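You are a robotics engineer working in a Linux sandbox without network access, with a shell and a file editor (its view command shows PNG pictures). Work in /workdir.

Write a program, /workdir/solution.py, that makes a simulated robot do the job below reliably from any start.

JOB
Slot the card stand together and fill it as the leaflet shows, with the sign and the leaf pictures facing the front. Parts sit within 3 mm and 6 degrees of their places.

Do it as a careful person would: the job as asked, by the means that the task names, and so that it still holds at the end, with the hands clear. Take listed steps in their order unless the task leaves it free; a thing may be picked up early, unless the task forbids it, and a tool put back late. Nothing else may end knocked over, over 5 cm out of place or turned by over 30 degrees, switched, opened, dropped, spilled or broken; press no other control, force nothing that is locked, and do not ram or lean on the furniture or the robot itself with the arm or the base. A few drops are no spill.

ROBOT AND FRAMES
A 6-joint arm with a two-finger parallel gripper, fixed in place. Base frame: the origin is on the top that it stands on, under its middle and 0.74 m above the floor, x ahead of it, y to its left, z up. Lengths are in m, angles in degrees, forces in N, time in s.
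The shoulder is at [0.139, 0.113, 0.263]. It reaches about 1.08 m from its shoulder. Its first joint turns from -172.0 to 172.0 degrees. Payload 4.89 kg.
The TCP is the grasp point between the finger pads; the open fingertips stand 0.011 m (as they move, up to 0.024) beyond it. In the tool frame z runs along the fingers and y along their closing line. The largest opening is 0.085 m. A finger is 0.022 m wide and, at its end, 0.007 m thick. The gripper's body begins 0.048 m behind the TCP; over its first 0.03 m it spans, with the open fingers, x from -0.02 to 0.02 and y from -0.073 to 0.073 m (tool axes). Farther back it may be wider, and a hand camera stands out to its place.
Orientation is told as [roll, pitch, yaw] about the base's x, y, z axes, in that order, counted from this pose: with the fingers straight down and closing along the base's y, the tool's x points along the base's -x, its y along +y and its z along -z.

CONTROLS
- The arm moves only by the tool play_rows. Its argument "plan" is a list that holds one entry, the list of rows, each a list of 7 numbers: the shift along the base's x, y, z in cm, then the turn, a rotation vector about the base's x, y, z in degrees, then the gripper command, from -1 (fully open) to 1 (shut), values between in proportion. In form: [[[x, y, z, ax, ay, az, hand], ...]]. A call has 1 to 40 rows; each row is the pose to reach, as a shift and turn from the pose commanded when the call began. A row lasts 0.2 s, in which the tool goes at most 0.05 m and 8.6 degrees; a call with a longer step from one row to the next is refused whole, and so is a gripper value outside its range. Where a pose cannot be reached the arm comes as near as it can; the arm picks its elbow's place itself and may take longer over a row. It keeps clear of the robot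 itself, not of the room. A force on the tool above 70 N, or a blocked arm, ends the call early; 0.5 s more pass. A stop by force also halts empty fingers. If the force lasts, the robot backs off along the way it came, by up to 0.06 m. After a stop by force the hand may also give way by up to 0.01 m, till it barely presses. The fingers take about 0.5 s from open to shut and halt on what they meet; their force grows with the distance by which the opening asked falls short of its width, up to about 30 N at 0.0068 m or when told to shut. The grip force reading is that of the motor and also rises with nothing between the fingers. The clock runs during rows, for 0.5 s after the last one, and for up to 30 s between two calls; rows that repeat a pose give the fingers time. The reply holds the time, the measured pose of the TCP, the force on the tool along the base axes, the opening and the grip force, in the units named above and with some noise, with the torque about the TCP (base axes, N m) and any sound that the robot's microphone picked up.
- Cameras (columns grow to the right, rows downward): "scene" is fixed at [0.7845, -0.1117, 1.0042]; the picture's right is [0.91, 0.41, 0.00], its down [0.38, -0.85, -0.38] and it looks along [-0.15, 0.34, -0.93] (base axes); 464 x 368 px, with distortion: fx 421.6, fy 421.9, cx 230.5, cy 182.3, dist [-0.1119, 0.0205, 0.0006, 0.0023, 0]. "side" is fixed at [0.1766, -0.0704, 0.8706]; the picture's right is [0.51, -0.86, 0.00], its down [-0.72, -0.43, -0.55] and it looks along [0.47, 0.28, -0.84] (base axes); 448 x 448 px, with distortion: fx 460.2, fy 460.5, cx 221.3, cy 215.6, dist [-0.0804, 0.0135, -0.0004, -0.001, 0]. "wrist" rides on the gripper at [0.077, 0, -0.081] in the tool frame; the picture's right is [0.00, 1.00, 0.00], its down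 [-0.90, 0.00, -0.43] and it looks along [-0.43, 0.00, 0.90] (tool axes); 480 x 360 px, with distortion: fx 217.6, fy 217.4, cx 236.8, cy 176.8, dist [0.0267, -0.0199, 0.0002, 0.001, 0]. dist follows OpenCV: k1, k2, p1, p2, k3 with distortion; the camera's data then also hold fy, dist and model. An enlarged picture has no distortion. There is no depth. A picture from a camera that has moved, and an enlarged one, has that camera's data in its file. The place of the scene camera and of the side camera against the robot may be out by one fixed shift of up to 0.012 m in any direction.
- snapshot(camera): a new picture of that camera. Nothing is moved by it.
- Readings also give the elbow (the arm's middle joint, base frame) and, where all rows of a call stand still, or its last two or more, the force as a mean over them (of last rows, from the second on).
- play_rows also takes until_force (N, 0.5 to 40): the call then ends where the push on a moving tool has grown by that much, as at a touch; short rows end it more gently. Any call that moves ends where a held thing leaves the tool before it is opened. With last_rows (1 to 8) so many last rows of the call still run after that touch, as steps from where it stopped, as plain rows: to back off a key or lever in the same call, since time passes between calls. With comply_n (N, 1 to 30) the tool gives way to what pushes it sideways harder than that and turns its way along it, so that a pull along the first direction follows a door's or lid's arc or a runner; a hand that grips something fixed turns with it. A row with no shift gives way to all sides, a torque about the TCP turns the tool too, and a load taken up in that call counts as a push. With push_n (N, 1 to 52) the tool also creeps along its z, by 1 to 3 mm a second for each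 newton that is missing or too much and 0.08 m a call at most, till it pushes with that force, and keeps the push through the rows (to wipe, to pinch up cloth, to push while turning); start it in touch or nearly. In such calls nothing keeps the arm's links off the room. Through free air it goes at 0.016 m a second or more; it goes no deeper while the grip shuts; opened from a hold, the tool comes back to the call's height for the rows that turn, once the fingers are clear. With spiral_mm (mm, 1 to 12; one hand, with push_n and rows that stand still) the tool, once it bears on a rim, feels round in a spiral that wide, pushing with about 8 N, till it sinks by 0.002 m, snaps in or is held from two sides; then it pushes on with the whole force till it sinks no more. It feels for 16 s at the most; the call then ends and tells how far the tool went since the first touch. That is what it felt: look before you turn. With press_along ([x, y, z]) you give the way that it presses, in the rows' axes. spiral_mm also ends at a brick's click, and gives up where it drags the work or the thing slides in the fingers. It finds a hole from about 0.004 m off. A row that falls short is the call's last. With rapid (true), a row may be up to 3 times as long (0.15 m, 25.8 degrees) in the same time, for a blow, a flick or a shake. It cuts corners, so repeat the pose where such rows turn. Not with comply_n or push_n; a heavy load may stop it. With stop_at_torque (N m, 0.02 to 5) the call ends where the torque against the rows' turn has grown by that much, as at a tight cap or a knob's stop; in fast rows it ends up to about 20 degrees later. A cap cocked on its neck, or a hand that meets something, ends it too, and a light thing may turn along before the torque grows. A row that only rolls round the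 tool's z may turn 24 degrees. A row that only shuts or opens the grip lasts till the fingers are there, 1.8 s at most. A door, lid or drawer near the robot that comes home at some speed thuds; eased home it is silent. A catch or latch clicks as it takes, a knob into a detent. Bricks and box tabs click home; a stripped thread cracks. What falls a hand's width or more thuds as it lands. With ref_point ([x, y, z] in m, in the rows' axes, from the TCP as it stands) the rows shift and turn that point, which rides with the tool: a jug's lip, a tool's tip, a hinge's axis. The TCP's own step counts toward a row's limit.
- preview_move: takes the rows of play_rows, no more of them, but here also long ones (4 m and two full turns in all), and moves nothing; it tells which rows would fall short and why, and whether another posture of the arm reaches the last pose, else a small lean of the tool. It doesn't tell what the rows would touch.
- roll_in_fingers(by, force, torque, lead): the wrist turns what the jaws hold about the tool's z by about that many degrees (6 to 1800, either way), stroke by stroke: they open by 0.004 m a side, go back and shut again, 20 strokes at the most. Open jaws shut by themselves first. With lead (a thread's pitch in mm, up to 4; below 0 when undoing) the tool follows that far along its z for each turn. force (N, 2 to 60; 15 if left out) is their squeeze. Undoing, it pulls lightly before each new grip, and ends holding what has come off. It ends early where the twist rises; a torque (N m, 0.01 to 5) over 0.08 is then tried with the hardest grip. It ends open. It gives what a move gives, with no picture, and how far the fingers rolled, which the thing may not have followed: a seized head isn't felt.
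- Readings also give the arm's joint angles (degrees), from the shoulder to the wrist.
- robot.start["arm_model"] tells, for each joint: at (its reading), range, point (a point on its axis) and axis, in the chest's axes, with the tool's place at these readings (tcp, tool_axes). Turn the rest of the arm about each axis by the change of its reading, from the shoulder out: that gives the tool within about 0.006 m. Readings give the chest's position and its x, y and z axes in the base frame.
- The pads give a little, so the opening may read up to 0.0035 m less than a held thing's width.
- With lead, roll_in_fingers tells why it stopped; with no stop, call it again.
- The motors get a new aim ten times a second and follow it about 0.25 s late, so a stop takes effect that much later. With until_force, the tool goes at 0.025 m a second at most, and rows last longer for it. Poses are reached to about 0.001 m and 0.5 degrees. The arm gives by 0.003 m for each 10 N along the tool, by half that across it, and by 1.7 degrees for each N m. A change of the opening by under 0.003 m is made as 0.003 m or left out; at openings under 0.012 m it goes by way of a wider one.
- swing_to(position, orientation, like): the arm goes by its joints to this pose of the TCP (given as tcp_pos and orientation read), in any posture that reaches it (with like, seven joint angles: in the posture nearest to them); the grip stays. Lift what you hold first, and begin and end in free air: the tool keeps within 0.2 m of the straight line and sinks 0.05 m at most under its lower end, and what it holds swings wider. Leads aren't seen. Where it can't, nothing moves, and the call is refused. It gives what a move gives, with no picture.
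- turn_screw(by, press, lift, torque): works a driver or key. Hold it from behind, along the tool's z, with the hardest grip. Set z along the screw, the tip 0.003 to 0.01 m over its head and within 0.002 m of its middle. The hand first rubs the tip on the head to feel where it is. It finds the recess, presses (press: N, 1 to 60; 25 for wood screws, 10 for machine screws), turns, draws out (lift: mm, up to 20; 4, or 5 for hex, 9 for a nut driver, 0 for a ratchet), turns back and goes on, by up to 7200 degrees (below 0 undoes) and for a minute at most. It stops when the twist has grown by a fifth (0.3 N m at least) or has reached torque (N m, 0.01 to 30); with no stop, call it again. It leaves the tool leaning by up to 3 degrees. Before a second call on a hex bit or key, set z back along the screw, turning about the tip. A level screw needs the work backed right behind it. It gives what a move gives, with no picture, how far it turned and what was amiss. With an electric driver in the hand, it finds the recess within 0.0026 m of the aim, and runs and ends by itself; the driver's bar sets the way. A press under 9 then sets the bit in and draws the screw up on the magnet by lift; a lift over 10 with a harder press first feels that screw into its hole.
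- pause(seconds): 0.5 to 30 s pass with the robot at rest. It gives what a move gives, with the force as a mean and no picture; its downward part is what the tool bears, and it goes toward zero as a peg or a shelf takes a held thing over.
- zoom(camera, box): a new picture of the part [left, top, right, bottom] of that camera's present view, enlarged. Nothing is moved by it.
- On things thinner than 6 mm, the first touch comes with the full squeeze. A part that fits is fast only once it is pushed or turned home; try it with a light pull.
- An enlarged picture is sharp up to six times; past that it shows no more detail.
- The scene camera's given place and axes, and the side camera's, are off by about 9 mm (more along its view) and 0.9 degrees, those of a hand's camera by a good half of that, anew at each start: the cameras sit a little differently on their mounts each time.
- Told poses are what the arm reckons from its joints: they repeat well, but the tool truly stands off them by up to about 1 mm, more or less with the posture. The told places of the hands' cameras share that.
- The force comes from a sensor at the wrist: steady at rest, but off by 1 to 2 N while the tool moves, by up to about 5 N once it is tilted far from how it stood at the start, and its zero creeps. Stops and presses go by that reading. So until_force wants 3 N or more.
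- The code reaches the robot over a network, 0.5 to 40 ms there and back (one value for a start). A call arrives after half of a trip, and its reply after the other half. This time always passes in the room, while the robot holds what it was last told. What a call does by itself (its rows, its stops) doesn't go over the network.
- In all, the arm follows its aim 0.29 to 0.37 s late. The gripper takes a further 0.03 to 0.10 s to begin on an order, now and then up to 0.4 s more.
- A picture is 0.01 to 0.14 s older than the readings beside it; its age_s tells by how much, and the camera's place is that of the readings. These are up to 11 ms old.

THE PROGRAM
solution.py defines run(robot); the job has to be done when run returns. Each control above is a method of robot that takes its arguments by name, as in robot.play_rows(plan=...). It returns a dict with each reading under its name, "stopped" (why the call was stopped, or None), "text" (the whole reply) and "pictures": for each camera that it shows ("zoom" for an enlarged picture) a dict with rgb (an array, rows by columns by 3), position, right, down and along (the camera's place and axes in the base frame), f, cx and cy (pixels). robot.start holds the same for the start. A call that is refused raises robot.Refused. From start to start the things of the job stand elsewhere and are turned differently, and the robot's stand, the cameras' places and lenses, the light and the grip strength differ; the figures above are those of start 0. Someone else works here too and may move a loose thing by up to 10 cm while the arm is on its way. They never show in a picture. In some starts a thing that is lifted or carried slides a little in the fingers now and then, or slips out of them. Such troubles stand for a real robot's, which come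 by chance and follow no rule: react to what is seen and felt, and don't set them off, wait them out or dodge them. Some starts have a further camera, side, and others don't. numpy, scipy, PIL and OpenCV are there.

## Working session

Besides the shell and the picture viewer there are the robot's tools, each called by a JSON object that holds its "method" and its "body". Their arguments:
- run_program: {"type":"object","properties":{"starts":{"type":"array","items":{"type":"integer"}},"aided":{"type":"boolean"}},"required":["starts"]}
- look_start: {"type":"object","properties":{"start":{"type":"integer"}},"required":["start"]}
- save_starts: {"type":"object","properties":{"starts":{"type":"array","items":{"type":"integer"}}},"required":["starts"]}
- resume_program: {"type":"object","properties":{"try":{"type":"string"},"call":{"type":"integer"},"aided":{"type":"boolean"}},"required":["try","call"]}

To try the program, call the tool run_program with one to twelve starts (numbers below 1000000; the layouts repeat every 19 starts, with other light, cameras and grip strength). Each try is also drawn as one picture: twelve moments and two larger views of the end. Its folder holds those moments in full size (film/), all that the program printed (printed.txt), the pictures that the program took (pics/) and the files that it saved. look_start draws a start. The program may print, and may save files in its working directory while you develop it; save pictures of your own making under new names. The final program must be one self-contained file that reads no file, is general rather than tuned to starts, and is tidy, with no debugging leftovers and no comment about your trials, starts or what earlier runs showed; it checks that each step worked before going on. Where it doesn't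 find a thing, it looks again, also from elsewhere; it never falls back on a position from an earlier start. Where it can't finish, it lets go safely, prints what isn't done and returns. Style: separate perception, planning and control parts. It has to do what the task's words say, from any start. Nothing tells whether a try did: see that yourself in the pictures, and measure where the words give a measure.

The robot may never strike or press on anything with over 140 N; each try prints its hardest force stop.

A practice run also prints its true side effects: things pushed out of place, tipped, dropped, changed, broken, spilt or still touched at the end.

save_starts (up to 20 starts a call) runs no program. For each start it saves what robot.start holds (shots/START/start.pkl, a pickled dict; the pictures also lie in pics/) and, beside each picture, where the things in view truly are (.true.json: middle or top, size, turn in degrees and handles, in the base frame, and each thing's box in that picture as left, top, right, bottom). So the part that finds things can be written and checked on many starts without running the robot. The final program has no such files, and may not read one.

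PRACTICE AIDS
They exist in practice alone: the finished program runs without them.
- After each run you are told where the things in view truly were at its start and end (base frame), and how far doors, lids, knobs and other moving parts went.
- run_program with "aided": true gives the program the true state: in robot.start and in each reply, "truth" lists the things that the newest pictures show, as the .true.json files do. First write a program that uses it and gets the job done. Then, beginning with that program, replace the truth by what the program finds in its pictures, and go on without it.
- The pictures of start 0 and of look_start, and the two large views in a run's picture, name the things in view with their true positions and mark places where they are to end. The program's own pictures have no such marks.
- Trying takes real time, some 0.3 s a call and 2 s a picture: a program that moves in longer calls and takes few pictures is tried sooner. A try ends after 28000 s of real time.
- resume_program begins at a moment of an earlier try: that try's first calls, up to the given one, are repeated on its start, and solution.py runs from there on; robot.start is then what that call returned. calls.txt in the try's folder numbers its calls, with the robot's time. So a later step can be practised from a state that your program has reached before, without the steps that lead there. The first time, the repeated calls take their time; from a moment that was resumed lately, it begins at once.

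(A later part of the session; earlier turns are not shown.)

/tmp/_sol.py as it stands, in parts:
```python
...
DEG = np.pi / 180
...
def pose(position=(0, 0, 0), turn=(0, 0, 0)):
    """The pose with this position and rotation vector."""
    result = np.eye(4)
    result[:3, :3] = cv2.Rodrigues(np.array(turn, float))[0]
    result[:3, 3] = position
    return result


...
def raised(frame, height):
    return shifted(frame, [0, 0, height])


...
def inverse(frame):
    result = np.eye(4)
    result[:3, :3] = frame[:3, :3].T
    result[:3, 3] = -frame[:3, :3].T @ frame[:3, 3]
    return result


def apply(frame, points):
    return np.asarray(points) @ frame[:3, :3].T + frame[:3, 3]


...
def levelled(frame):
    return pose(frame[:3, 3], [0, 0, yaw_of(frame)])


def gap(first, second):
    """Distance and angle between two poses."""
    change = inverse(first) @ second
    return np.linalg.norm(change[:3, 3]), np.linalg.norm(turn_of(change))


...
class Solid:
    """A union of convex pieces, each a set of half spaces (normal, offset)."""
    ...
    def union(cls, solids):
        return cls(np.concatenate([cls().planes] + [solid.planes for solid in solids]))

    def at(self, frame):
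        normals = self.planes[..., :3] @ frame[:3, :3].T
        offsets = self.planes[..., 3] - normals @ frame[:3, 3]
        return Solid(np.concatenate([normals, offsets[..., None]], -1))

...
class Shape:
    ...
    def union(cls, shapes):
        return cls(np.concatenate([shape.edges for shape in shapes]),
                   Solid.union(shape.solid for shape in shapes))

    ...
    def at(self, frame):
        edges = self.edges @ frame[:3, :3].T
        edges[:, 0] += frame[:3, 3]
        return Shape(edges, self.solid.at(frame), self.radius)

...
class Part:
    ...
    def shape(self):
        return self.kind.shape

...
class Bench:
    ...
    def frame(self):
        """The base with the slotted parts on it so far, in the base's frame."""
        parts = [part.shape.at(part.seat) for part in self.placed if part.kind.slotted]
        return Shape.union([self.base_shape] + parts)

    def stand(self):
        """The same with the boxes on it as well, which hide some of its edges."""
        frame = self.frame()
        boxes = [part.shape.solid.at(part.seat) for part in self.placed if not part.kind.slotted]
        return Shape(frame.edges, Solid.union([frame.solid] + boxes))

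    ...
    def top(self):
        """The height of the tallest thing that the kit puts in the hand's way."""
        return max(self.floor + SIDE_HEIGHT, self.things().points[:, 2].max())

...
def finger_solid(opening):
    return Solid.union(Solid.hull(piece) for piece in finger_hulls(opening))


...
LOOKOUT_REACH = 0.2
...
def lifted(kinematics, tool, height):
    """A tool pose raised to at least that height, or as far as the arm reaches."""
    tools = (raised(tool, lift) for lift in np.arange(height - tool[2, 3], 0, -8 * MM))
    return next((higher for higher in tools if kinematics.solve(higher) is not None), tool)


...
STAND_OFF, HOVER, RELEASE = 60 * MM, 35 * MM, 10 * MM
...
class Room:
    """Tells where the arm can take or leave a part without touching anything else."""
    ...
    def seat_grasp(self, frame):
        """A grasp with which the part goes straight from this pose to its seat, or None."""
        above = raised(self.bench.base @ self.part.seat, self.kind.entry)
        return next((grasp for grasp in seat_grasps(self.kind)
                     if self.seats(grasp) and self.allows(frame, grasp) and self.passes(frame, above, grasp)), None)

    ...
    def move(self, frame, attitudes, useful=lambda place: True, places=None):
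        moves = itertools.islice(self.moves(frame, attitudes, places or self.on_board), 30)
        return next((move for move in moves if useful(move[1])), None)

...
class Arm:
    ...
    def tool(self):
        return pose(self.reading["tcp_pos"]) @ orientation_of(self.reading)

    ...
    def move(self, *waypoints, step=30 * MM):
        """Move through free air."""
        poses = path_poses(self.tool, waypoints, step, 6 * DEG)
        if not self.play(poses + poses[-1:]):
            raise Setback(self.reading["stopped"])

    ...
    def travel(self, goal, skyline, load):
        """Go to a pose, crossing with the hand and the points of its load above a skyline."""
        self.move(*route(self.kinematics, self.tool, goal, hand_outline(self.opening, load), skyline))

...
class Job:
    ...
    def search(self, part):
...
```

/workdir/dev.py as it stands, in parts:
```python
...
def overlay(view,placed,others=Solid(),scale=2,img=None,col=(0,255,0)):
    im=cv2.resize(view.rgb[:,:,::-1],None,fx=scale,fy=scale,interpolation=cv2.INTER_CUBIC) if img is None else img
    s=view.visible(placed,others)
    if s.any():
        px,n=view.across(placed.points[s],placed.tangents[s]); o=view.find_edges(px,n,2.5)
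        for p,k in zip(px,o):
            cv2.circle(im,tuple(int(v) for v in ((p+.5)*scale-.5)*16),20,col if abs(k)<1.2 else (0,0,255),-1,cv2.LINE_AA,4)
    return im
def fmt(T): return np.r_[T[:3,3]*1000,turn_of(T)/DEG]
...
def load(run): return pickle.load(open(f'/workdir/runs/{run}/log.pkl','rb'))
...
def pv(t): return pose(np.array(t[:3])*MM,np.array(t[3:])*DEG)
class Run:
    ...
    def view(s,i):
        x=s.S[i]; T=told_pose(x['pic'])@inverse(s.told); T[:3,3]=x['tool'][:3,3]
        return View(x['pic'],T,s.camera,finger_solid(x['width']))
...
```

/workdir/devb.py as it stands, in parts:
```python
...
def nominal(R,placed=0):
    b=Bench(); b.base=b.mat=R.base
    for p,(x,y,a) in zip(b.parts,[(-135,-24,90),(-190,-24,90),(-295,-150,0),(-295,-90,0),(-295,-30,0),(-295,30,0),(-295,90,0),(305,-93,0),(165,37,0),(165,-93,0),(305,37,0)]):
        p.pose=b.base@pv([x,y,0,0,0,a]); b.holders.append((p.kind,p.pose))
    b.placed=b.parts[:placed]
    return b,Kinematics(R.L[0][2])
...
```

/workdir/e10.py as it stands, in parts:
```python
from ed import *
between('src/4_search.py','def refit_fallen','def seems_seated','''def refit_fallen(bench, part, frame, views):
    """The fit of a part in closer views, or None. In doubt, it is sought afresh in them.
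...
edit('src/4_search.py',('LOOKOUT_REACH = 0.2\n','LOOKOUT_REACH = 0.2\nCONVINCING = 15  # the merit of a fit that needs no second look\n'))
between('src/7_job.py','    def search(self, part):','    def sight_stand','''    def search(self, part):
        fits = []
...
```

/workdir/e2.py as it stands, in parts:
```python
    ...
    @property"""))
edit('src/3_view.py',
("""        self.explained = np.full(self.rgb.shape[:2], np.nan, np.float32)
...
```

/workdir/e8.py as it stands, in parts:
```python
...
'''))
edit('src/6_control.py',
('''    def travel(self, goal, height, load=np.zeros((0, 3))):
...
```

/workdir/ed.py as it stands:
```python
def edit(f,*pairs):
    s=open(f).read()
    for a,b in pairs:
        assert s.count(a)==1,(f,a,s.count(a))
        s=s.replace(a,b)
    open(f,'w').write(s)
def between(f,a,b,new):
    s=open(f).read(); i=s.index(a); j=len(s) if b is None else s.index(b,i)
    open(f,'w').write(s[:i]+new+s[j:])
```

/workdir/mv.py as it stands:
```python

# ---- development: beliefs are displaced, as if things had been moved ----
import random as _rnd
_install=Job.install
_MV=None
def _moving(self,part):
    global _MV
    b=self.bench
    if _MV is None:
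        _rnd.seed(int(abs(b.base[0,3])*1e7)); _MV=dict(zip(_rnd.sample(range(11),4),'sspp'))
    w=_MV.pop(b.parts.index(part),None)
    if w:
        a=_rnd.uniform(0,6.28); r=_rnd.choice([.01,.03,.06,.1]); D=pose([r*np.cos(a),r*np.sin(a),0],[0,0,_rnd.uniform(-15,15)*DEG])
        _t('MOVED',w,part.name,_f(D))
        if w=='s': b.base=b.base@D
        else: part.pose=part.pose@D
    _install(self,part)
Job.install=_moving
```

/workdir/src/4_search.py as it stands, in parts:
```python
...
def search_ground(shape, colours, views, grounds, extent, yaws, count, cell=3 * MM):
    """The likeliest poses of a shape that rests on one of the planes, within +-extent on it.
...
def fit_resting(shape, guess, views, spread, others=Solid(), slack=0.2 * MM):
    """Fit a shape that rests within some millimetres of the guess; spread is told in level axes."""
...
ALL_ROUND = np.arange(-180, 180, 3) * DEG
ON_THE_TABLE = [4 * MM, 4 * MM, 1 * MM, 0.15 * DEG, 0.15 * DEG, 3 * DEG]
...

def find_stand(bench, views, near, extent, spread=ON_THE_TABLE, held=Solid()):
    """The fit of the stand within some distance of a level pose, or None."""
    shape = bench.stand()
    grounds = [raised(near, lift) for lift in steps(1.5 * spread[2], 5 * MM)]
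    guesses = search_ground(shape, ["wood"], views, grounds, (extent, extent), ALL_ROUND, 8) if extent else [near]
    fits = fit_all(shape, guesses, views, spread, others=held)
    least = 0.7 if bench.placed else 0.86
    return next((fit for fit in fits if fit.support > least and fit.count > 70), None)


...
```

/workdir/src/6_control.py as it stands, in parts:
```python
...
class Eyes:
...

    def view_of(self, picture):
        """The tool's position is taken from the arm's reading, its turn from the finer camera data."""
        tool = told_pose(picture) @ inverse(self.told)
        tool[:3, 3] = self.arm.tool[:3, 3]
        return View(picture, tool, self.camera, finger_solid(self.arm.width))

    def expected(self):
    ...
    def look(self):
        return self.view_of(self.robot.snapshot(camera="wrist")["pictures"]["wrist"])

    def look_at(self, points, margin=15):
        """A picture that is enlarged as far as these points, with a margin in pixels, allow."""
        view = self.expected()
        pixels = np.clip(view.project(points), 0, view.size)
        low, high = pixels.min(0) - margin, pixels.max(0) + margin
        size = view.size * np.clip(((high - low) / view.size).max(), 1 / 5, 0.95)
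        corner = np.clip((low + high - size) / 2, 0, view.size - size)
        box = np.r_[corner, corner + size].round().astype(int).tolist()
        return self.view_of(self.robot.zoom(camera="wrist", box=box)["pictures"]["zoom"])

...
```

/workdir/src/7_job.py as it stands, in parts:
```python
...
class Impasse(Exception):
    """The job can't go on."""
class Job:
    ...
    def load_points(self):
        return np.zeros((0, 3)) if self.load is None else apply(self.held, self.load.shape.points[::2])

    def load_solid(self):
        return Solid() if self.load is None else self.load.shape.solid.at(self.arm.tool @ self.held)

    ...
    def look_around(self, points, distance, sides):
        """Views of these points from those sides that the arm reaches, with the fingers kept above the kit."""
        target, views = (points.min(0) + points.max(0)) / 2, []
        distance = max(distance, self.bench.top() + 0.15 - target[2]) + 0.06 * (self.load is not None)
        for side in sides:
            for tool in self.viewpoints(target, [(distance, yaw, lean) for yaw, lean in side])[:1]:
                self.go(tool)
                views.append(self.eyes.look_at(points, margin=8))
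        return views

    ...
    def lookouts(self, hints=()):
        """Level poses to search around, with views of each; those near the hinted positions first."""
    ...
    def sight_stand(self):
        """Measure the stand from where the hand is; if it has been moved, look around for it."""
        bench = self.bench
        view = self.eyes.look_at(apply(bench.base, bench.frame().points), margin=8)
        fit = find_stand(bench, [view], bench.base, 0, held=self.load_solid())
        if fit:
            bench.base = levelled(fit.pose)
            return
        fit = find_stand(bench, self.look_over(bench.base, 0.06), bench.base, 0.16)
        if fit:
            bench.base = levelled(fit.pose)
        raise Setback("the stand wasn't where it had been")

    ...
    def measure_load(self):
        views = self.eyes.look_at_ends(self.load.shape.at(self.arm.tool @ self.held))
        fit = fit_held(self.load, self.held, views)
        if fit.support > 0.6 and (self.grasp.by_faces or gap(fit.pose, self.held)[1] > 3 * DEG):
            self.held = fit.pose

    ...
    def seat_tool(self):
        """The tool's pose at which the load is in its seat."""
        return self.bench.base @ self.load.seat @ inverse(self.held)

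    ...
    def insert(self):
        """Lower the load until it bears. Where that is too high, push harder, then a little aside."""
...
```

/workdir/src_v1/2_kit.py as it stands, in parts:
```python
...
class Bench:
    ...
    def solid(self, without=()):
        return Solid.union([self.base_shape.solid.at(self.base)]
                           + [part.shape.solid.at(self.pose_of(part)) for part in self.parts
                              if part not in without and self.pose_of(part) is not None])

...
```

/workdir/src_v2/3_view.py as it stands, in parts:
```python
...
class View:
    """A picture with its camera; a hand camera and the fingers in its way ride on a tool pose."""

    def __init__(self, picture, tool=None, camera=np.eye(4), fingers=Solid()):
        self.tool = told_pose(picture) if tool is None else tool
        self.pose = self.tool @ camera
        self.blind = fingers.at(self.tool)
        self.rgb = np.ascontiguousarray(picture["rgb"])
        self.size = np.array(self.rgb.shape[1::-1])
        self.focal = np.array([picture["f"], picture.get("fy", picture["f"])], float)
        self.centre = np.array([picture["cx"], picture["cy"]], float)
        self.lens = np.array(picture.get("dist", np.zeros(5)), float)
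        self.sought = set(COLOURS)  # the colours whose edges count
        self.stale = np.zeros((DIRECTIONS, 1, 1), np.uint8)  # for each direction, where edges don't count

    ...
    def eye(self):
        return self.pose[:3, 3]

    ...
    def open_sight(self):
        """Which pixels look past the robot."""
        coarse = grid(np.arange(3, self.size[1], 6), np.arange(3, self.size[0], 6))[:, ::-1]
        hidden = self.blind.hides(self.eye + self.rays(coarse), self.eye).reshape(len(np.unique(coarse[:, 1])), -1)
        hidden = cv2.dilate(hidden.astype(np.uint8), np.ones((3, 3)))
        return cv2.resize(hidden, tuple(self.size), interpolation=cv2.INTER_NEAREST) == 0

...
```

```bash
cd /workdir && cat > e11.py <<'E'
from ed import *
edit('src/3_view.py',
('"""A picture with its camera; a hand camera and the fingers in its way ride on a tool pose."""','"""A picture with its camera; a hand camera and the solid that blinds it ride on a tool pose."""'),
('camera=np.eye(4), fingers=Solid()):','camera=np.eye(4), blind=Solid()):'),
('self.blind = fingers.at(self.tool)','self.blind = blind.at(self.tool)'),
('"""Which pixels look past the robot."""','"""Which pixels look past the hand and its load."""'))
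edit('src/6_control.py',
('''    def view_of(self, picture):
''','''    def view_of(self, picture, load=Solid()):
'''),
('''        return View(picture, tool, self.camera, finger_solid(self.arm.width))
''','''        return View(picture, tool, self.camera, Solid.union([finger_solid(self.arm.width), load]))
'''),
('''    def look_at(self, points, margin=15):
        """A picture that is enlarged as far as these points, with a margin in pixels, allow."""
''','''    def look_at(self, points, margin=15, load=Solid()):
        """A picture that is enlarged as far as these points, with a margin in pixels, allow.

        `load` is a held solid in the tool's frame, past which the camera has to look.
        """
'''),
('box=box)["pictures"]["zoom"])','box=box)["pictures"]["zoom"], load)'))
edit('src/7_job.py',
('self.load.shape.solid.at(self.arm.tool @ self.held)','self.load.shape.solid.at(self.held)'),
('views.append(self.eyes.look_at(points, margin=8))','views.append(self.eyes.look_at(points, 8, self.load_solid()))'),
('''bench.frame().points), margin=8)
        fit = find_stand(bench, [view], bench.base, 0, held=self.load_solid())
''','''bench.frame().points), 8, self.load_solid())
        fit = find_stand(bench, [view], bench.base, 0)
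'''))
edit('src/4_search.py',('spread=ON_THE_TABLE, held=Solid()):','spread=ON_THE_TABLE):'),('views, spread, others=held)','views, spread)'))
E
python e11.py; cat > t56.py <<'E'
from devb import *
import sys,re
def case(run,i,placed,D):
    R=Run(run); b,K=nominal(R,placed); p=b.parts[placed]
    m=re.findall(r'\[(\d+)\] == .*\[(.*)\] (\d+)',R.trace); 
    g=Room(K,b,p).seat_grasp(p.pose); load=p.shape.solid.at(inverse(g.tool))
    V=[]
    for k in (i-4,i-2,i):
        v=R.view(k); v.blind=Solid.union([v.blind,load.at(v.tool)]); V.append(v)
    return R,b,p,V,R.base@pv(D)
CASES=[('029_start59',228,8,[-7.6,6.5,0,0,0,-11.5]),('029_start58',303,10,[-7.6,6.5,0,0,0,7.1]),('029_start56',283,9,[9.4,3.4,0,0,0,9.3]),('029_start57',150,4,[-25,-16.5,0,0,0,-4]),('029_start57',202,6,[-41,91,0,0,0,3.6]),('029_start56',93,1,[-52,30,0,0,0,11.4])]
if __name__=='__main__':
  ims=[]
  for c in CASES:
    R,b,p,V,near=case(*c); shape=b.stand(); t=time.time()
    f=fit_resting(shape,R.base,V,ON_THE_TABLE); 
    G=search_ground(shape,['wood'],V,[near],(.16,.16),ALL_ROUND,8)
    r=find_stand(b,V,near,.16)
    print(c[:3],'true',f'{f.support:.2f}/{f.count}/{f.merit:.0f}',fmt(inverse(R.base)@f.pose),'guess',[(round(gap(g,R.base)[0]*1000),round(gap(g,R.base)[1]/DEG)) for g in G],r and (round(r.support,2),fmt(inverse(R.base)@r.pose)),round(time.time()-t))
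    if len(ims)<6: ims+=[overlay(v,shape.at(f.pose),scale=1) for v in V]
  cv2.imwrite('pics/o.png',np.vstack([np.hstack([cv2.resize(x,(560,420)) for x in ims[k:k+3]]) for k in (0,3)]))
E
python t56.py
```

```text
('029_start59', 228, 8) true 0.87/945/15 [ 0.2  -0.16 -0.05 -0.1  -0.11 -0.23] guess [(1, 0), (101, 165), (176, 0), (156, 166), (163, 6), (97, 165), (165, 96), (165, 0)] (np.float64(0.87), array([ 0.18, -0.12, -0.07, -0.09, -0.1 , -0.22])) 7
('029_start58', 303, 10) true 0.87/970/15 [ 0.78 -2.24  0.12 -0.09 -0.04  0.08] guess [(2, 1), (45, 1), (40, 1), (5, 91), (49, 89), (32, 1), (5, 89), (31, 4)] (np.float64(0.87), array([ 0.77, -2.23,  0.11, -0.08, -0.04,  0.08])) 8
('029_start56', 283, 9) true 0.89/1202/18 [-0.24  1.    0.18 -0.04  0.1   0.11] guess [(3, 0), (45, 0), (2, 180), (26, 90), (43, 180), (1, 90), (23, 3), (30, 0)] (np.float64(0.89), array([-0.25,  1.  ,  0.16, -0.04,  0.11,  0.11])) 7
('029_start57', 150, 4) true 0.91/1075/19 [-0.22  0.31  0.45  0.06  0.08 -0.09] guess [(0, 1), (0, 179), (3, 91), (3, 89), (30, 1), (12, 91), (45, 1), (39, 179)] (np.float64(0.91), array([-0.23,  0.31,  0.45,  0.06,  0.08, -0.09])) 5
('029_start57', 202, 6) true 0.87/1767/15 [ 0.41  0.72 -0.    0.07 -0.02 -0.27] guess [(1, 1), (2, 179), (47, 1), (26, 2), (18, 178), (28, 1), (43, 178), (37, 1)] (np.float64(0.87), array([ 0.41,  0.72, -0.  ,  0.07, -0.02, -0.27])) 7
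('029_start56', 93, 1) true 0.94/777/21 [-0.46  0.91 -0.45 -0.04  0.04  0.08] guess [(1, 1), (1, 179), (12, 1), (2, 91), (3, 92), (19, 1), (16, 179), (46, 91)] (np.float64(0.94), array([-0.47,  0.9 , -0.44, -0.04,  0.04,  0.08])) 4
```

```bash
cd /workdir && cat > e12.py <<'E'
from ed import *
between('src/7_job.py','    def sight_stand(self):','    # Taking and leaving','''    def sight_stand(self):
        """Measure the stand from where the hand is. Returns whether it showed where it had been."""
        bench = self.bench
        view = self.eyes.look_at(apply(bench.base, bench.frame().points), 8, self.load_solid())
        fit = find_stand(bench, [view], bench.base, 0)
        if fit:
            bench.base = levelled(fit.pose)
        return fit is not None

    def search_stand(self):
        bench = self.bench
        for place, views in self.lookouts([bench.base[:3, 3]]):
            fit = find_stand(bench, views, place, LOOKOUT_REACH)
            if fit:
                bench.base = levelled(fit.pose)
                return
        raise Impasse("the stand wasn't found")

''')
between('src/7_job.py','    def carry(self):','    def insert(self):','''    def hover_tool(self):
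        return raised(self.seat_tool(), self.load.kind.entry + HOVER)

    def cross(self):
        """Bring the load by a low way to above its seat, higher than anything on the stand."""
        drop = -(self.load_points() @ self.seat_tool()[2, :3]).min()
        goal = lifted(self.arm.kinematics, self.hover_tool(), self.bench.top() + HOVER + drop)
        self.arm.travel(goal, partial(self.bench.skyline, self.load), self.load_points())

    def carry(self):
        """Bring the load close over its seat, and measure it and the stand from the same spot."""
        self.cross()
        if not self.sight_stand():
            self.search_stand()
            self.cross()
        self.arm.move(self.hover_tool())
        self.measure_load()
        self.sight_stand()

''')
E
python e12.py && ./build.sh rec.py mv.py && sed -i "s/_MV=dict(zip(_rnd.sample(range(11),4),'sspp'))/_MV=dict(zip(_rnd.sample(range(7),2)+_rnd.sample(range(7,11),3),'spssp'))/" mv.py && ./build.sh rec.py mv.py; grep -n "look_over" src/*.py
```

```text
2282 solution.py
2282 solution.py
src/7_job.py:99:    def look_over(self, place, height):
src/7_job.py:114:            views = self.look_over(place, height)
```

{"method": "run_program", "body": {"starts": [60,61,62,63], "aided": true}}

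```text
start 60: the program ran to its end; ended at 633 s after 336 calls; force stops 0; side effects: none; picture: runs/030_start60/film.png
truly, at the start (base frame, m): stand base middle [0.76, 0.231, 0.024], turned 0.0 degrees; stepped side middle [0.625, 0.208, 0.075], turned 0.0 degrees; stepped side middle [0.57, 0.208, 0.075], turned 0.0 degrees; sign rail middle [0.465, 0.082, 0.039], turned 0.0 degrees; plain rail middle [0.465, 0.142, 0.039], turned 0.0 degrees; plain rail middle [0.465, 0.202, 0.039], turned 0.0 degrees; plain rail middle [0.465, 0.262, 0.039], turned 0.0 degrees; plain rail middle [0.465, 0.322, 0.039], turned 0.0 degrees; red card box middle [1.065, 0.137, 0.048], turned 0.0 degrees; yellow card box middle [0.925, 0.267, 0.048], turned 0.0 degrees; green card box middle [0.925, 0.137, 0.048], turned 0.0 degrees; purple card box middle [1.065, 0.267, 0.048], turned 0.0 degrees; felt pad middle [0.237, 0.177, 0.024], turned 0.0 degrees; grey project board middle [0.76, 0.207, 0.014], turned 0.0 degrees
truly, at the end (base frame, m): stand base middle [0.76, 0.23, 0.024], turned 0.0 degrees; stepped side middle [0.796, 0.238, 0.094], turned 0.0 degrees; stepped side middle [0.724, 0.237, 0.094], turned 0.0 degrees; sign rail middle [0.76, 0.184, 0.07], turned 0.0 degrees; plain rail middle [0.76, 0.21, 0.09], turned 0.0 degrees; plain rail middle [0.76, 0.236, 0.11], turned 0.0 degrees; plain rail middle [0.76, 0.262, 0.13], turned 0.0 degrees; plain rail middle [0.761, 0.289, 0.15], turned 0.0 degrees; red card box middle [0.746, 0.198, 0.119], turned -1.0 degrees; yellow card box middle [0.76, 0.223, 0.139], turned 1.0 degrees; green card box middle [0.76, 0.249, 0.159], turned 0.0 degrees; purple card box middle [0.76, 0.275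, 0.179], turned 0.0 degrees; felt pad middle [0.237, 0.177, 0.024], turned 0.0 degrees; grey project board middle [0.76, 0.207, 0.014], turned 0.0 degrees
Setback: the sign rail wasn't where it had been
Setback: the purple card box wasn't where it had been
cpu 111 calls 337

start 61: the program ran to its end; ended at 611 s after 321 calls; force stops 0; side effects: none; picture: runs/030_start61/film.png
truly, at the start (base frame, m): stand base middle [0.71, 0.231, 0.024], turned 0.0 degrees; stepped side middle [0.575, 0.208, 0.075], turned 0.0 degrees; stepped side middle [0.52, 0.208, 0.075], turned 0.0 degrees; sign rail middle [0.415, 0.082, 0.039], turned 0.0 degrees; plain rail middle [0.415, 0.142, 0.039], turned 0.0 degrees; plain rail middle [0.415, 0.202, 0.039], turned 0.0 degrees; plain rail middle [0.415, 0.262, 0.039], turned 0.0 degrees; plain rail middle [0.415, 0.322, 0.039], turned 0.0 degrees; red card box middle [1.015, 0.137, 0.048], turned 0.0 degrees; yellow card box middle [0.875, 0.267, 0.048], turned 0.0 degrees; green card box middle [0.875, 0.137, 0.048], turned 0.0 degrees; purple card box middle [1.015, 0.267, 0.048], turned 0.0 degrees
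truly, at the end (base frame, m): stand base middle [0.672, 0.254, 0.024], turned 18.0 degrees; stepped side middle [0.704, 0.272, 0.094], turned 18.0 degrees; stepped side middle [0.635, 0.25, 0.094], turned 18.0 degrees; sign rail middle [0.686, 0.21, 0.07], turned 18.0 degrees; plain rail middle [0.67, 0.26, 0.11], turned 18.0 degrees; plain rail middle [0.678, 0.235, 0.09], turned 18.0 degrees; plain rail middle [0.662, 0.285, 0.13], turned 18.0 degrees; plain rail middle [0.654, 0.309, 0.15], turned 18.0 degrees; red card box middle [0.682, 0.223, 0.119], turned 18.0 degrees; yellow card box middle [0.674, 0.247, 0.139], turned 18.0 degrees; green card box middle [0.665, 0.272, 0.159], turned 18.0 degrees; purple card box middle [0.657, 0.297, 0.179], turned 18.0 degrees
Setback: the plain rail 4 wasn't where it had been
Setback: the green card box wasn't where it had been
cpu 100 calls 322

start 62: the program ran to its end; ended at 733 s after 415 calls; force stops 0; side effects: none; picture: runs/030_start62/film.png
truly, at the start (base frame, m): stand base middle [0.63, -0.322, 0.024], turned -45.0 degrees; stepped side middle [0.518, -0.243, 0.075], turned -45.0 degrees; stepped side middle [0.479, -0.204, 0.075], turned -45.0 degrees; sign rail middle [0.316, -0.22, 0.039], turned -45.0 degrees; plain rail middle [0.358, -0.177, 0.039], turned -45.0 degrees; plain rail middle [0.4, -0.135, 0.039], turned -45.0 degrees; plain rail middle [0.443, -0.092, 0.039], turned -45.0 degrees; plain rail middle [0.485, -0.049, 0.039], turned -45.0 degrees; red card box middle [0.78, -0.603, 0.048], turned -45.0 degrees; yellow card box middle [0.773, -0.412, 0.048], turned -45.0 degrees; green card box middle [0.681, -0.505, 0.048], turned -45.0 degrees;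 purple card box middle [0.872, -0.511, 0.048], turned -45.0 degrees; green leaf blotter middle [0.361, 0.167, 0.024], turned -45.0 degrees; red leaf blotter middle [0.291, 0.098, 0.024], turned -45.0 degrees; card stand leaflet middle [0.76, -0.035, 0.133], turned -37.0 degrees; felt pad middle [0.222, 0.028, 0.024], turned -45.0 degrees
truly, at the end (base frame, m): stand base middle [0.629, -0.324, 0.024], turned -44.0 degrees; stepped side middle [0.66, -0.344, 0.094], turned -44.0 degrees; stepped side middle [0.608, -0.294, 0.094], turned -44.0 degrees; sign rail middle [0.597, -0.357, 0.07], turned -44.0 degrees; plain rail middle [0.615, -0.338, 0.09], turned -44.0 degrees; plain rail middle [0.633, -0.32, 0.11], turned -44.0 degrees; plain rail middle [0.651, -0.301, 0.13], turned -44.0 degrees; plain rail middle [0.669, -0.283, 0.15], turned -44.0 degrees; red card box middle [0.606, -0.349, 0.119], turned -44.0 degrees; yellow card box middle [0.624, -0.33, 0.139], turned -44.0 degrees; green card box middle [0.642, -0.311, 0.159], turned -45.0 degrees; purple card box middle [0.661, -0.292, 0.179], turned -44.0 degrees; green leaf blotter middle [0.361, 0.167, 0.024], turned -45.0 degrees; red leaf blotter middle [0.291, 0.098, 0.024], turned -45.0 degrees; card stand leaflet middle [0.76, -0.035, 0.133], turned -37.0 degrees; felt pad middle [0.222, 0.028, 0.024], turned -45.0 degrees
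Setback: the plain rail 3 didn't go in
Setback: the plain rail 3 didn't go in
Setback: the plain rail 3 didn't go in
Setback: the yellow card box isn't in its place
cpu 115 calls 416

start 63: the program ran to its end; ended at 637 s after 326 calls; force stops 0; side effects: none; picture: runs/030_start63/film.png
truly, at the start (base frame, m): stand base middle [0.624, -0.316, 0.024], turned -44.0 degrees; stepped side middle [0.511, -0.239, 0.075], turned -44.0 degrees; stepped side middle [0.471, -0.201, 0.075], turned -44.0 degrees; sign rail middle [0.308, -0.22, 0.039], turned -44.0 degrees; plain rail middle [0.35, -0.176, 0.039], turned -44.0 degrees; plain rail middle [0.391, -0.133, 0.039], turned -44.0 degrees; plain rail middle [0.433, -0.09, 0.039], turned -44.0 degrees; plain rail middle [0.474, -0.046, 0.039], turned -44.0 degrees; red card box middle [0.78, -0.595, 0.048], turned -44.0 degrees; yellow card box middle [0.769, -0.404, 0.048], turned -44.0 degrees; green card box middle [0.679, -0.498, 0.048], turned -44.0 degrees; purple card box middle [0.87, -0.501, 0.048], turned -44.0 degrees; red leaf blotter middle [0.291, 0.098, 0.024], turned -45.0 degrees; green leaf blotter middle [0.361, 0.167, 0.024], turned -45.0 degrees; felt pad middle [0.222, 0.028, 0.024], turned -45.0 degrees
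truly, at the end (base frame, m): stand base middle [0.624, -0.317, 0.024], turned -44.0 degrees; stepped side middle [0.655, -0.337, 0.094], turned -44.0 degrees; stepped side middle [0.603, -0.287, 0.094], turned -44.0 degrees; sign rail middle [0.592, -0.351, 0.07], turned -44.0 degrees; plain rail middle [0.628, -0.313, 0.11], turned -44.0 degrees; plain rail middle [0.61, -0.332, 0.09], turned -44.0 degrees; plain rail middle [0.646, -0.294, 0.13], turned -44.0 degrees; plain rail middle [0.664, -0.276, 0.15], turned -44.0 degrees; red card box middle [0.601, -0.341, 0.119], turned -44.0 degrees; yellow card box middle [0.618, -0.322, 0.139], turned -44.0 degrees; green card box middle [0.637, -0.304, 0.159], turned -44.0 degrees; purple card box middle [0.655, -0.285, 0.179], turned -44.0 degrees; red leaf blotter middle [0.291, 0.098, 0.024], turned -45.0 degrees; green leaf blotter middle [0.361, 0.167, 0.024], turned -45.0 degrees; felt pad middle [0.222, 0.028, 0.024], turned -45.0 degrees
Setback: the right stepped side wasn't where it had been
Setback: the purple card box wasn't where it had been
cpu 108 calls 327
```

```bash
cd /workdir && grep "MOVED\|stand 0.2\|None\|RAISED\|STOP" runs/030_start60/trace.txt runs/030_start61/trace.txt | cut -c6-170; sed -n '/MOVED s/,$p' runs/030_start62/trace.txt | grep -v "fit seems\|install RAISED" | cut -c1-150 | head -120
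```

```text
030_start60/trace.txt:[3]   stand 0.15 None 
030_start60/trace.txt:[81] MOVED p sign rail [ 8.65  5.02  0.    0.    0.   12.68]
030_start60/trace.txt:[83] pick RAISED Setback("the sign rail wasn't where it had been")
030_start60/trace.txt:[83] install RAISED Setback("the sign rail wasn't where it had been")
030_start60/trace.txt:[119] MOVED s plain rail 1 [-29.29  -6.5    0.     0.     0.    -2.97]
030_start60/trace.txt:[128]   stand 0 None 
030_start60/trace.txt:[134]   stand 0.2 0.93/1112/19 [  0.28 -30.38   1.08   0.06  -0.07   0.08]
030_start60/trace.txt:[232] MOVED s yellow card box [ -9.45   3.27   0.     0.     0.   -10.05]
030_start60/trace.txt:[241]   stand 0 None 
030_start60/trace.txt:[247]   stand 0.2 None 
030_start60/trace.txt:[253]   stand 0.2 None 
030_start60/trace.txt:[259]   stand 0.2 0.85/889/15 [ 9.62 -3.48  0.22 -0.13  0.02 -0.03]
030_start60/trace.txt:[272] MOVED s green card box [-37.37  46.94   0.     0.     0.    -2.05]
030_start60/trace.txt:[281]   stand 0 None 
030_start60/trace.txt:[287]   stand 0.2 0.81/984/12 [  0.12 -30.24   0.98   0.12   0.13   0.32]
030_start60/trace.txt:[300] MOVED p purple card box [-2.15  9.77  0.    0.    0.   -6.02]
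030_start60/trace.txt:[302] pick RAISED Setback("the purple card box wasn't where it had been")
030_start60/trace.txt:[302] install RAISED Setback("the purple card box wasn't where it had been")
030_start61/trace.txt:[58] MOVED s left stepped side [22.26 97.49  0.    0.    0.   11.91]
030_start61/trace.txt:[67]   stand 0 None 
030_start61/trace.txt:[73]   stand 0.2 0.92/763/20 [ -0.18 -29.77   0.39  -0.03  -0.03  -0.01]
030_start61/trace.txt:[170] MOVED p plain rail 4 [61.84 78.59  0.    0.    0.    6.46]
030_start61/trace.txt:[172] pick RAISED Setback("the plain rail 4 wasn't where it had been")
030_start61/trace.txt:[172] install RAISED Setback("the plain rail 4 wasn't where it had been")
030_start61/trace.txt:[206] MOVED s red card box [-20.78  97.82   0.     0.     0.    -4.09]
030_start61/trace.txt:[215]   stand 0 None 
030_start61/trace.txt:[221]   stand 0.2 0.89/1328/16 [-38.48  -6.29   1.12   0.02  -0.04  18.09]
030_start61/trace.txt:[255] MOVED p green card box [-95.05 -31.07   0.     0.     0.   -14.41]
030_start61/trace.txt:[257] pick RAISED Setback("the green card box wasn't where it had been")
030_start61/trace.txt:[257] install RAISED Setback("the green card box wasn't where it had been")
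030_start61/trace.txt:[292] MOVED s purple card box [-7.29 -6.84  0.    0.    0.    2.15]
030_start61/trace.txt:[301]   stand 0 None 
030_start61/trace.txt:[307]   stand 0.2 0.91/1065/17 [-38.32  -6.46   0.43  -0.08  -0.03  18.15]
[43] MOVED s right stepped side [ 0.31 30.    0.    0.    0.    9.03]
[43] == right stepped side [10.  0. 82.] 0
[45]     fit pick 0.89/185/18 
[50]   picked w 0.0061 [-0.44 -0.04  0.75 -0.09  0.07  0.01]
[52]   stand 0 None 
[58]   stand 0.2 0.99/410/16 [  0.11 -30.27   0.98  -0.13   0.08  -0.04]
[62]   held 0.76/113/14 2 [ 1.84  0.57  0.06  0.01 -1.37 -0.33]
[63]   stand 0 0.98/133/18 [-0.34  0.13 -1.   -0.01 -0.01  0.06]
[68]   insert 5 [ 0.41 -0.3   0.9   0.01 -0.38  0.28] [-0.4, -0.2, 0.4]
[68]   let go 0.0061 c=[ 660.19 -342.67   95.15] up=[0.01 0.   1.  ] yaw=45 [-0.4, -0.2, 0.4]
[71]   seated True 1
[71] == left stepped side [10.  0. 82.] 0
[73]     fit pick 0.88/183/18 
[78]   picked w 0.0061 [-0.6   0.06  0.79 -0.11  0.06  0.08]
[80]   stand 0 0.91/317/21 [ 0.26 -0.19 -0.1  -0.14 -0.01  0.03]
[83]   held 0.77/115/15 2 [ 1.9   0.6   0.23  0.02 -1.36 -0.37]
[84]   stand 0 0.93/260/21 [-0.06 -0.1  -0.25 -0.18 -0.06 -0.05]
[89]   insert 5 [ 0.34  0.14  1.23  0.02 -0.48  0.16] [0.3, -0.3, 0.2]
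[89]   let go 0.0061 c=[ 608.79 -291.91   95.13] up=[0.01 0.   1.  ] yaw=45 [0.3, -0.3, 0.2]
[92]   seated True 1
[92] == sign rail [ 0.  0. 64.] 0
[94]     fit pick 1.00/68/15 
[99]   picked w 0.0061 [ 0.28 -0.04  0.15 -0.04 -0.13  0.05]
[101]   stand 0 0.95/472/23 [ 0.32  0.15  0.33 -0.35 -0.02  0.07]
[103]   held 0.96/23/13 1 [-0.68  0.65  1.16  0.   -0.28 -0.14]
[104]   stand 0 0.97/496/24 [ 0.2   0.22  0.02 -0.35 -0.05  0.02]
[109]   insert 5 [ 0.19  0.29  1.44  0.2  -0.16  0.1 ] [-0.1, 0.8, 1.3]
[109]   let go 0.0061 c=[ 597.86 -354.88   71.7 ] up=[0. 0. 1.] yaw=-45 [-0.1, 0.8, 1.3]
[112]   seated True 1
[112] == plain rail 1 [ 0.  0. 64.] 0
[114]     fit pick 0.99/67/20 
[119]   picked w 0.0061 [ 0.11  0.    0.14 -0.11 -0.02 -0.06]
[121]   stand 0 0.95/515/23 [-0.25 -0.41  0.07 -0.2  -0.12  0.06]
[123]   held 0.92/22/12 1 [-0.11  0.68  1.16 -0.   -0.31 -0.11]
[124]   stand 0 0.95/519/22 [ 0.19  0.22 -0.15 -0.26 -0.12  0.  ]
[130]   insert 6 [ 0.69  0.62  2.7  -0.1   0.11  0.28] [0.7, 0.3, 1.5]
[130]   let go 0.0061 c=[ 616.86 -336.68   92.87] up=[-0. -0.  1.] yaw=-45 [0.7, 0.3, 1.5]
[133]   seated True 1
[133] == plain rail 2 [ 0.  0. 64.] 0
[135]     fit pick 1.00/68/16 
[140]   picked w 0.0061 [-0.2   0.3   0.07 -0.06 -0.14  0.19]
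[142]   stand 0 0.89/556/20 [-0.08 -0.07  0.34 -0.17  0.01  0.03]
[144]   held 0.83/20/10 1 [ 0.05  0.66  1.54  0.   -0.31 -0.14]
[145]   stand 0 0.91/563/20 [-0.13 -0.07 -0.03 -0.16 -0.   -0.04]
[150]   insert 5 [ 0.34  0.56  1.51  0.1  -0.37 -0.15] [0.0, 0.0, 1.0]
[150]   let go 0.0061 c=[ 634.43 -317.91  112.  ] up=[0.01 0.   1.  ] yaw=-45 [0.0, 0.0, 1.0]
[153]   seated True 1
[153] MOVED p plain rail 3 [28.71 -8.69  0.    0.    0.    5.67]
[153] == plain rail 3 [ 0.  0. 64.] 0
[155]     fit pick 0.64/24/4 
[160]   picked w 0.0061 [ 3.41  3.18 -0.05 -0.06 -0.03 -2.14]
[162]   stand 0 0.87/576/17 [ 0.02 -2.61  0.21 -0.09 -0.31  0.26]
[164]   held 0.63/17/2 1 [-13.12   0.63  -0.86   0.02  -0.86  -0.2 ]
[165]   stand 0 0.88/576/17 [ 0.14  0.26 -0.06 -0.1  -0.26  0.02]
[176] insert RAISED Setback("the plain rail 3 didn't go in")
[178]   stand 0 0.90/631/19 [-0.26 -0.34 -0.08 -0.05 -0.16  0.06]
[181]   held 0.65/20/7 2 [-3.08 -0.16  1.31 -0.02  2.43 -0.17]
[182]   stand 0 0.88/574/18 [ 0.09 -0.15 -0.11 -0.1  -0.16  0.  ]
[193] insert RAISED Setback("the plain rail 3 didn't go in")
[196]   held 0.80/26/7 2 [-11.61  -0.06  -1.57  -0.03   4.61  -0.04]
[202]   let go 0.0061 c=[ 771.12 -479.29   42.49] up=[-0.01  0.01  1.  ] yaw=-45 [0.4, -0.8, 1.0]
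[210]    refit_fallen plain rail 3 0.99/398/25 c=[ 766.94 -475.4    39.21] up=[ 0. -0.  1.] yaw=-45 2s
[210] == plain rail 3 [ 0.  0. 64.] 0
[212]     fit pick 1.00/68/20 
[217]   picked w 0.0061 [-0.41 -0.19  0.26 -0.06  0.04 -0.03]
[219]   stand 0 0.86/576/18 [-0.08 -0.03 -0.02 -0.1  -0.19 -0.05]
[221]   held 0.83/20/10 1 [ 0.27  0.67  1.01  0.   -0.18 -0.12]
[222]   stand 0 0.88/580/19 [-0.22  0.17  0.05 -0.12 -0.16  0.02]
[233] insert RAISED Setback("the plain rail 3 didn't go in")
[235]   stand 0 0.85/562/17 [ 0.11 -0.39  0.28 -0.1  -0.23 -0.03]
[237]   held 0.88/21/11 1 [-0.24  0.02 -3.04  0.   -0.01  0.02]
[238]   stand 0 0.89/580/19 [ 0.11 -0.06 -0.53 -0.11 -0.19  0.01]
[244]   insert 6 [ 0.97  0.85  3.83  0.2  -0.07  0.11] [0.2, 0.5, 2.0]
[244]   let go 0.0061 c=[ 651.1  -301.94  134.04] up=[0. 0. 1.] yaw=-44 [0.2, 0.5, 2.0]
[247]   seated True 1
[247] == plain rail 4 [ 0.  0. 64.] 0
[249]     fit pick 0.91/37/15 
[254]   picked w 0.0061 [-0.88 -4.7   0.02 -0.   -0.04  0.28]
[256]   stand 0 0.87/588/18 [-0.09  0.37  0.16 -0.03 -0.1  -0.07]
[258]   held 1.00/24/14 1 [ 0.17  0.61  0.8   0.   -0.2  -0.17]
[259]   stand 0 0.86/565/17 [-0.29 -0.07  0.19 -0.04  0.04 -0.02]
[264]   insert 5 [ 1.04  0.28  1.05 -0.3  -0.36  0.22] [-0.2, 0.1, 0.9]
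[264]   let go 0.0061 c=[ 669.08 -283.16  151.61] up=[ 0.01 -0.01  1.  ] yaw=-44 [-0.2, 0.1, 0.9]
[267]   seated True 1
[267] MOVED p red card box [10.   -0.06  0.    0.    0.    6.46]
[267] == red card box [-3.  0. 85.] 8
[269]     fit pick 0.67/66/8 
[274]   picked w 0.0148 [-8.74  3.89 -0.77 -0.22 -0.03 -2.68]
[276]   stand 0 0.83/578/15 [ 1.13  1.5  -0.47  0.03 -0.07  0.24]
[279]   held 0.90/70/16 2 [-0.22  0.36  1.02 -0.   -0.08 -0.1 ]
[280]   stand 0 0.85/596/17 [-0.13 -0.29 -0.45 -0.03 -0.06  0.02]
[285]   insert 5 [ 1.18  0.6   0.39  0.2  -0.39 -0.04] [0.6, -0.5, 1.1]
[285]   let go 0.0148 c=[ 606.82 -347.82  119.02] up=[0.01 0.   1.  ] yaw=-44 [0.6, -0.5, 1.1]
[288]   seated True 1
[288] == yellow card box [24.  0. 84.] 0
[290]     fit pick 1.00/52/11 
[295]   picked w 0.0148 [-0.25  0.56 -0.74 -0.04 -0.01  0.46]
[297]   stand 0 0.90/447/20 [ 0.18 -0.15  0.55 -0.08 -0.13  0.04]
[299]   held 1.00/16/8 1 [ 8.23  0.49 -5.77  0.   -2.65 -0.08]
[300]   stand 0 0.86/438/18 [ 0.09  0.15 -0.13 -0.05 -0.09 -0.01]
[305]   insert 5 [ 0.5   0.13 -4.41  0.2  -0.06  0.  ] [0.2, -0.2, 1.5]
[305]   let go 0.0148 c=[ 624.56 -329.47  134.65] up=[0. 0. 1.] yaw=-44 [0.2, -0.2, 1.5]
[308]   seated False 1
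[316]   seated False 4
[322]    find_fallen yellow card box 0.72/142/10 c=[ 622.15 -330.29  139.25] up=[ 0.   -0.04  1.  ] yaw=-44 7s
[330]    refit_fallen yellow card box 1.00/255/26 c=[ 619.41 -324.87  138.9 ] up=[0. 0. 1.] yaw=-45 3s
[330] == yellow card box [ 0.  0. 84.] 0
[332]     fit pick 1.00/92/25 
[337]   picked w 0.0148 [-0.09 -0.12  0.04 -0.18  0.02  0.07]
[339]   stand 0 0.80/450/14 [-0.13 -0.31  0.08 -0.06 -0.08  0.01]
[342]   held 0.91/74/22 2 [ 0.29  0.44 -2.26 -0.    0.04 -0.26]
[343]   stand 0 0.80/426/15 [-0.17  0.24  0.26  0.   -0.07 -0.02]
[348]   insert 5 [ 0.27 -0.11 -2.72  0.1  -0.13 -0.06] [1.4, -0.9, 1.3]
[348]   let go 0.0148 c=[ 623.99 -329.24  136.68] up=[0. 0. 1.] yaw=-44 [1.4, -0.9, 1.3]
[351]   seated True 1
[351] MOVED s green card box [-1.3  -9.92  0.    0.    0.    2.08]
[351] == green card box [ 0.  0. 84.] 0
[353]     fit pick 1.00/97/24 
[358]   picked w 0.0148 [ 0.95  0.41 -0.16 -0.19 -0.06  0.67]
[360]   stand 0 None 
```

```bash
cd /workdir && cat > t57.py <<'E'
from devb import *
import sys,re
R=Run('030_start60'); last=None
for k in sorted(R.S):
    T=[x for x in (R.S[k]['truth'] or []) if 'red card' in x['name']]
    if k>225 and T and T[0]['centre']!=last: last=T[0]['centre']; print(k,last,R.tool(k)[:3,3])
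import glob,collections
S=collections.defaultdict(list)
for f in sorted(glob.glob('runs/0[12]*/trace.txt')):
    if f<'runs/013': continue
    t=open(f).read().split('\n'); seen=set()
    for i,l in enumerate(t):
        m=re.search(r'== (.*) \[',l)
        if m and i+1<len(t):
            first=m.group(1) not in seen; seen.add(m.group(1))
            n=re.search(r'fit pick (\S+)/(\d+)',t[i+1])
            if n: S[first].append((float(n.group(1)),int(n.group(2)),f[5:16],m.group(1),l[:6]))
for k in S:
    v=sorted(S[k]); print(k,len(v),np.percentile([x[0] for x in v],[1,5,10,25,50])); print(*v[:14],sep='\n')
E
python t57.py; cat t33.py
```

```text
232 [0.76, 0.196, 0.119] [0.74 0.2  0.22]
281 [0.746, 0.198, 0.119] [0.72 0.3  0.3 ]
from devb import *
import sys
# montage of views: run:i,i,i ...
ims=[]
for a in sys.argv[1:]:
    run,idx=a.split(':'); R=Run(run)
    for i in idx.split(','):
        j=max(k for k in R.S if k<=int(i)); im=bgr(R.S[j]); cv2.putText(im,f'{run[-7:]} {j}',(5,15),0,0.5,(0,0,255),1); ims.append(im)
ims=[cv2.resize(i,(480,360)) for i in ims]
while len(ims)%3: ims.append(np.zeros_like(ims[0]))
cv2.imwrite('pics/o.png',np.vstack([np.hstack(ims[k:k+3]) for k in range(0,len(ims),3)]))Traceback (most recent call last):
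  File "/workdir/t57.py", line 17, in <module>
    if n: S[first].append((float(n.group(1)),int(n.group(2)),f[5:16],m.group(1),l[:6]))
                           ~~~~~^^^^^^^^^^^^
ValueError: could not convert string to float: '0.86/180'
```

```bash
cd /workdir && ls && wc -l src/*.py && cat build.sh
```

```text
__pycache__
build.sh
cal1.py
cal2.py
cal3.py
dev.py
devb.py
devfit.py
drop.py
e1.py
e10.py
e11.py
e12.py
e2.py
e3.py
e4.py
e5.py
e6.py
e7.py
e8.py
e9.py
ed.py
explib.py
he0.npy
heldset.py
mont.py
mv.py
pics
r1.py
rec.py
runs
shots
solution.py
src
src_v1
src_v2
start0
t1.py
t10.py
t11.py
t12.py
t13.py
t14.py
t15.py
t16.py
t17.py
t18.py
t19.py
t2.py
t20.py
t21.py
t22.py
t23.py
t24.py
t25.py
t26.py
t27.py
t28.py
t29.py
t3.py
t30.py
t31.py
t32.py
t33.py
t34.py
t35.py
t36.py
t37.py
t38.py
t39.py
t4.py
t40.py
t41.py
t42.py
t43.py
t44.py
t45.py
t46.py
t47.py
t48.py
t49.py
t5.py
t50.py
t51.py
t52.py
t53.py
t54.py
t55.py
t56.py
t57.py
t6.py
t7.py
t8.py
t9.py
tr.sh
x1.py
    24 src/0_head.py
   219 src/1_geometry.py
   280 src/2_kit.py
   282 src/3_view.py
   415 src/4_search.py
   481 src/5_plan.py
   103 src/6_control.py
   397 src/7_job.py
  2201 total
#!/bin/bash
cd /workdir; cat src/[0-9]*.py "$@" > solution.py; python -m py_compile solution.py && wc -l solution.py
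```

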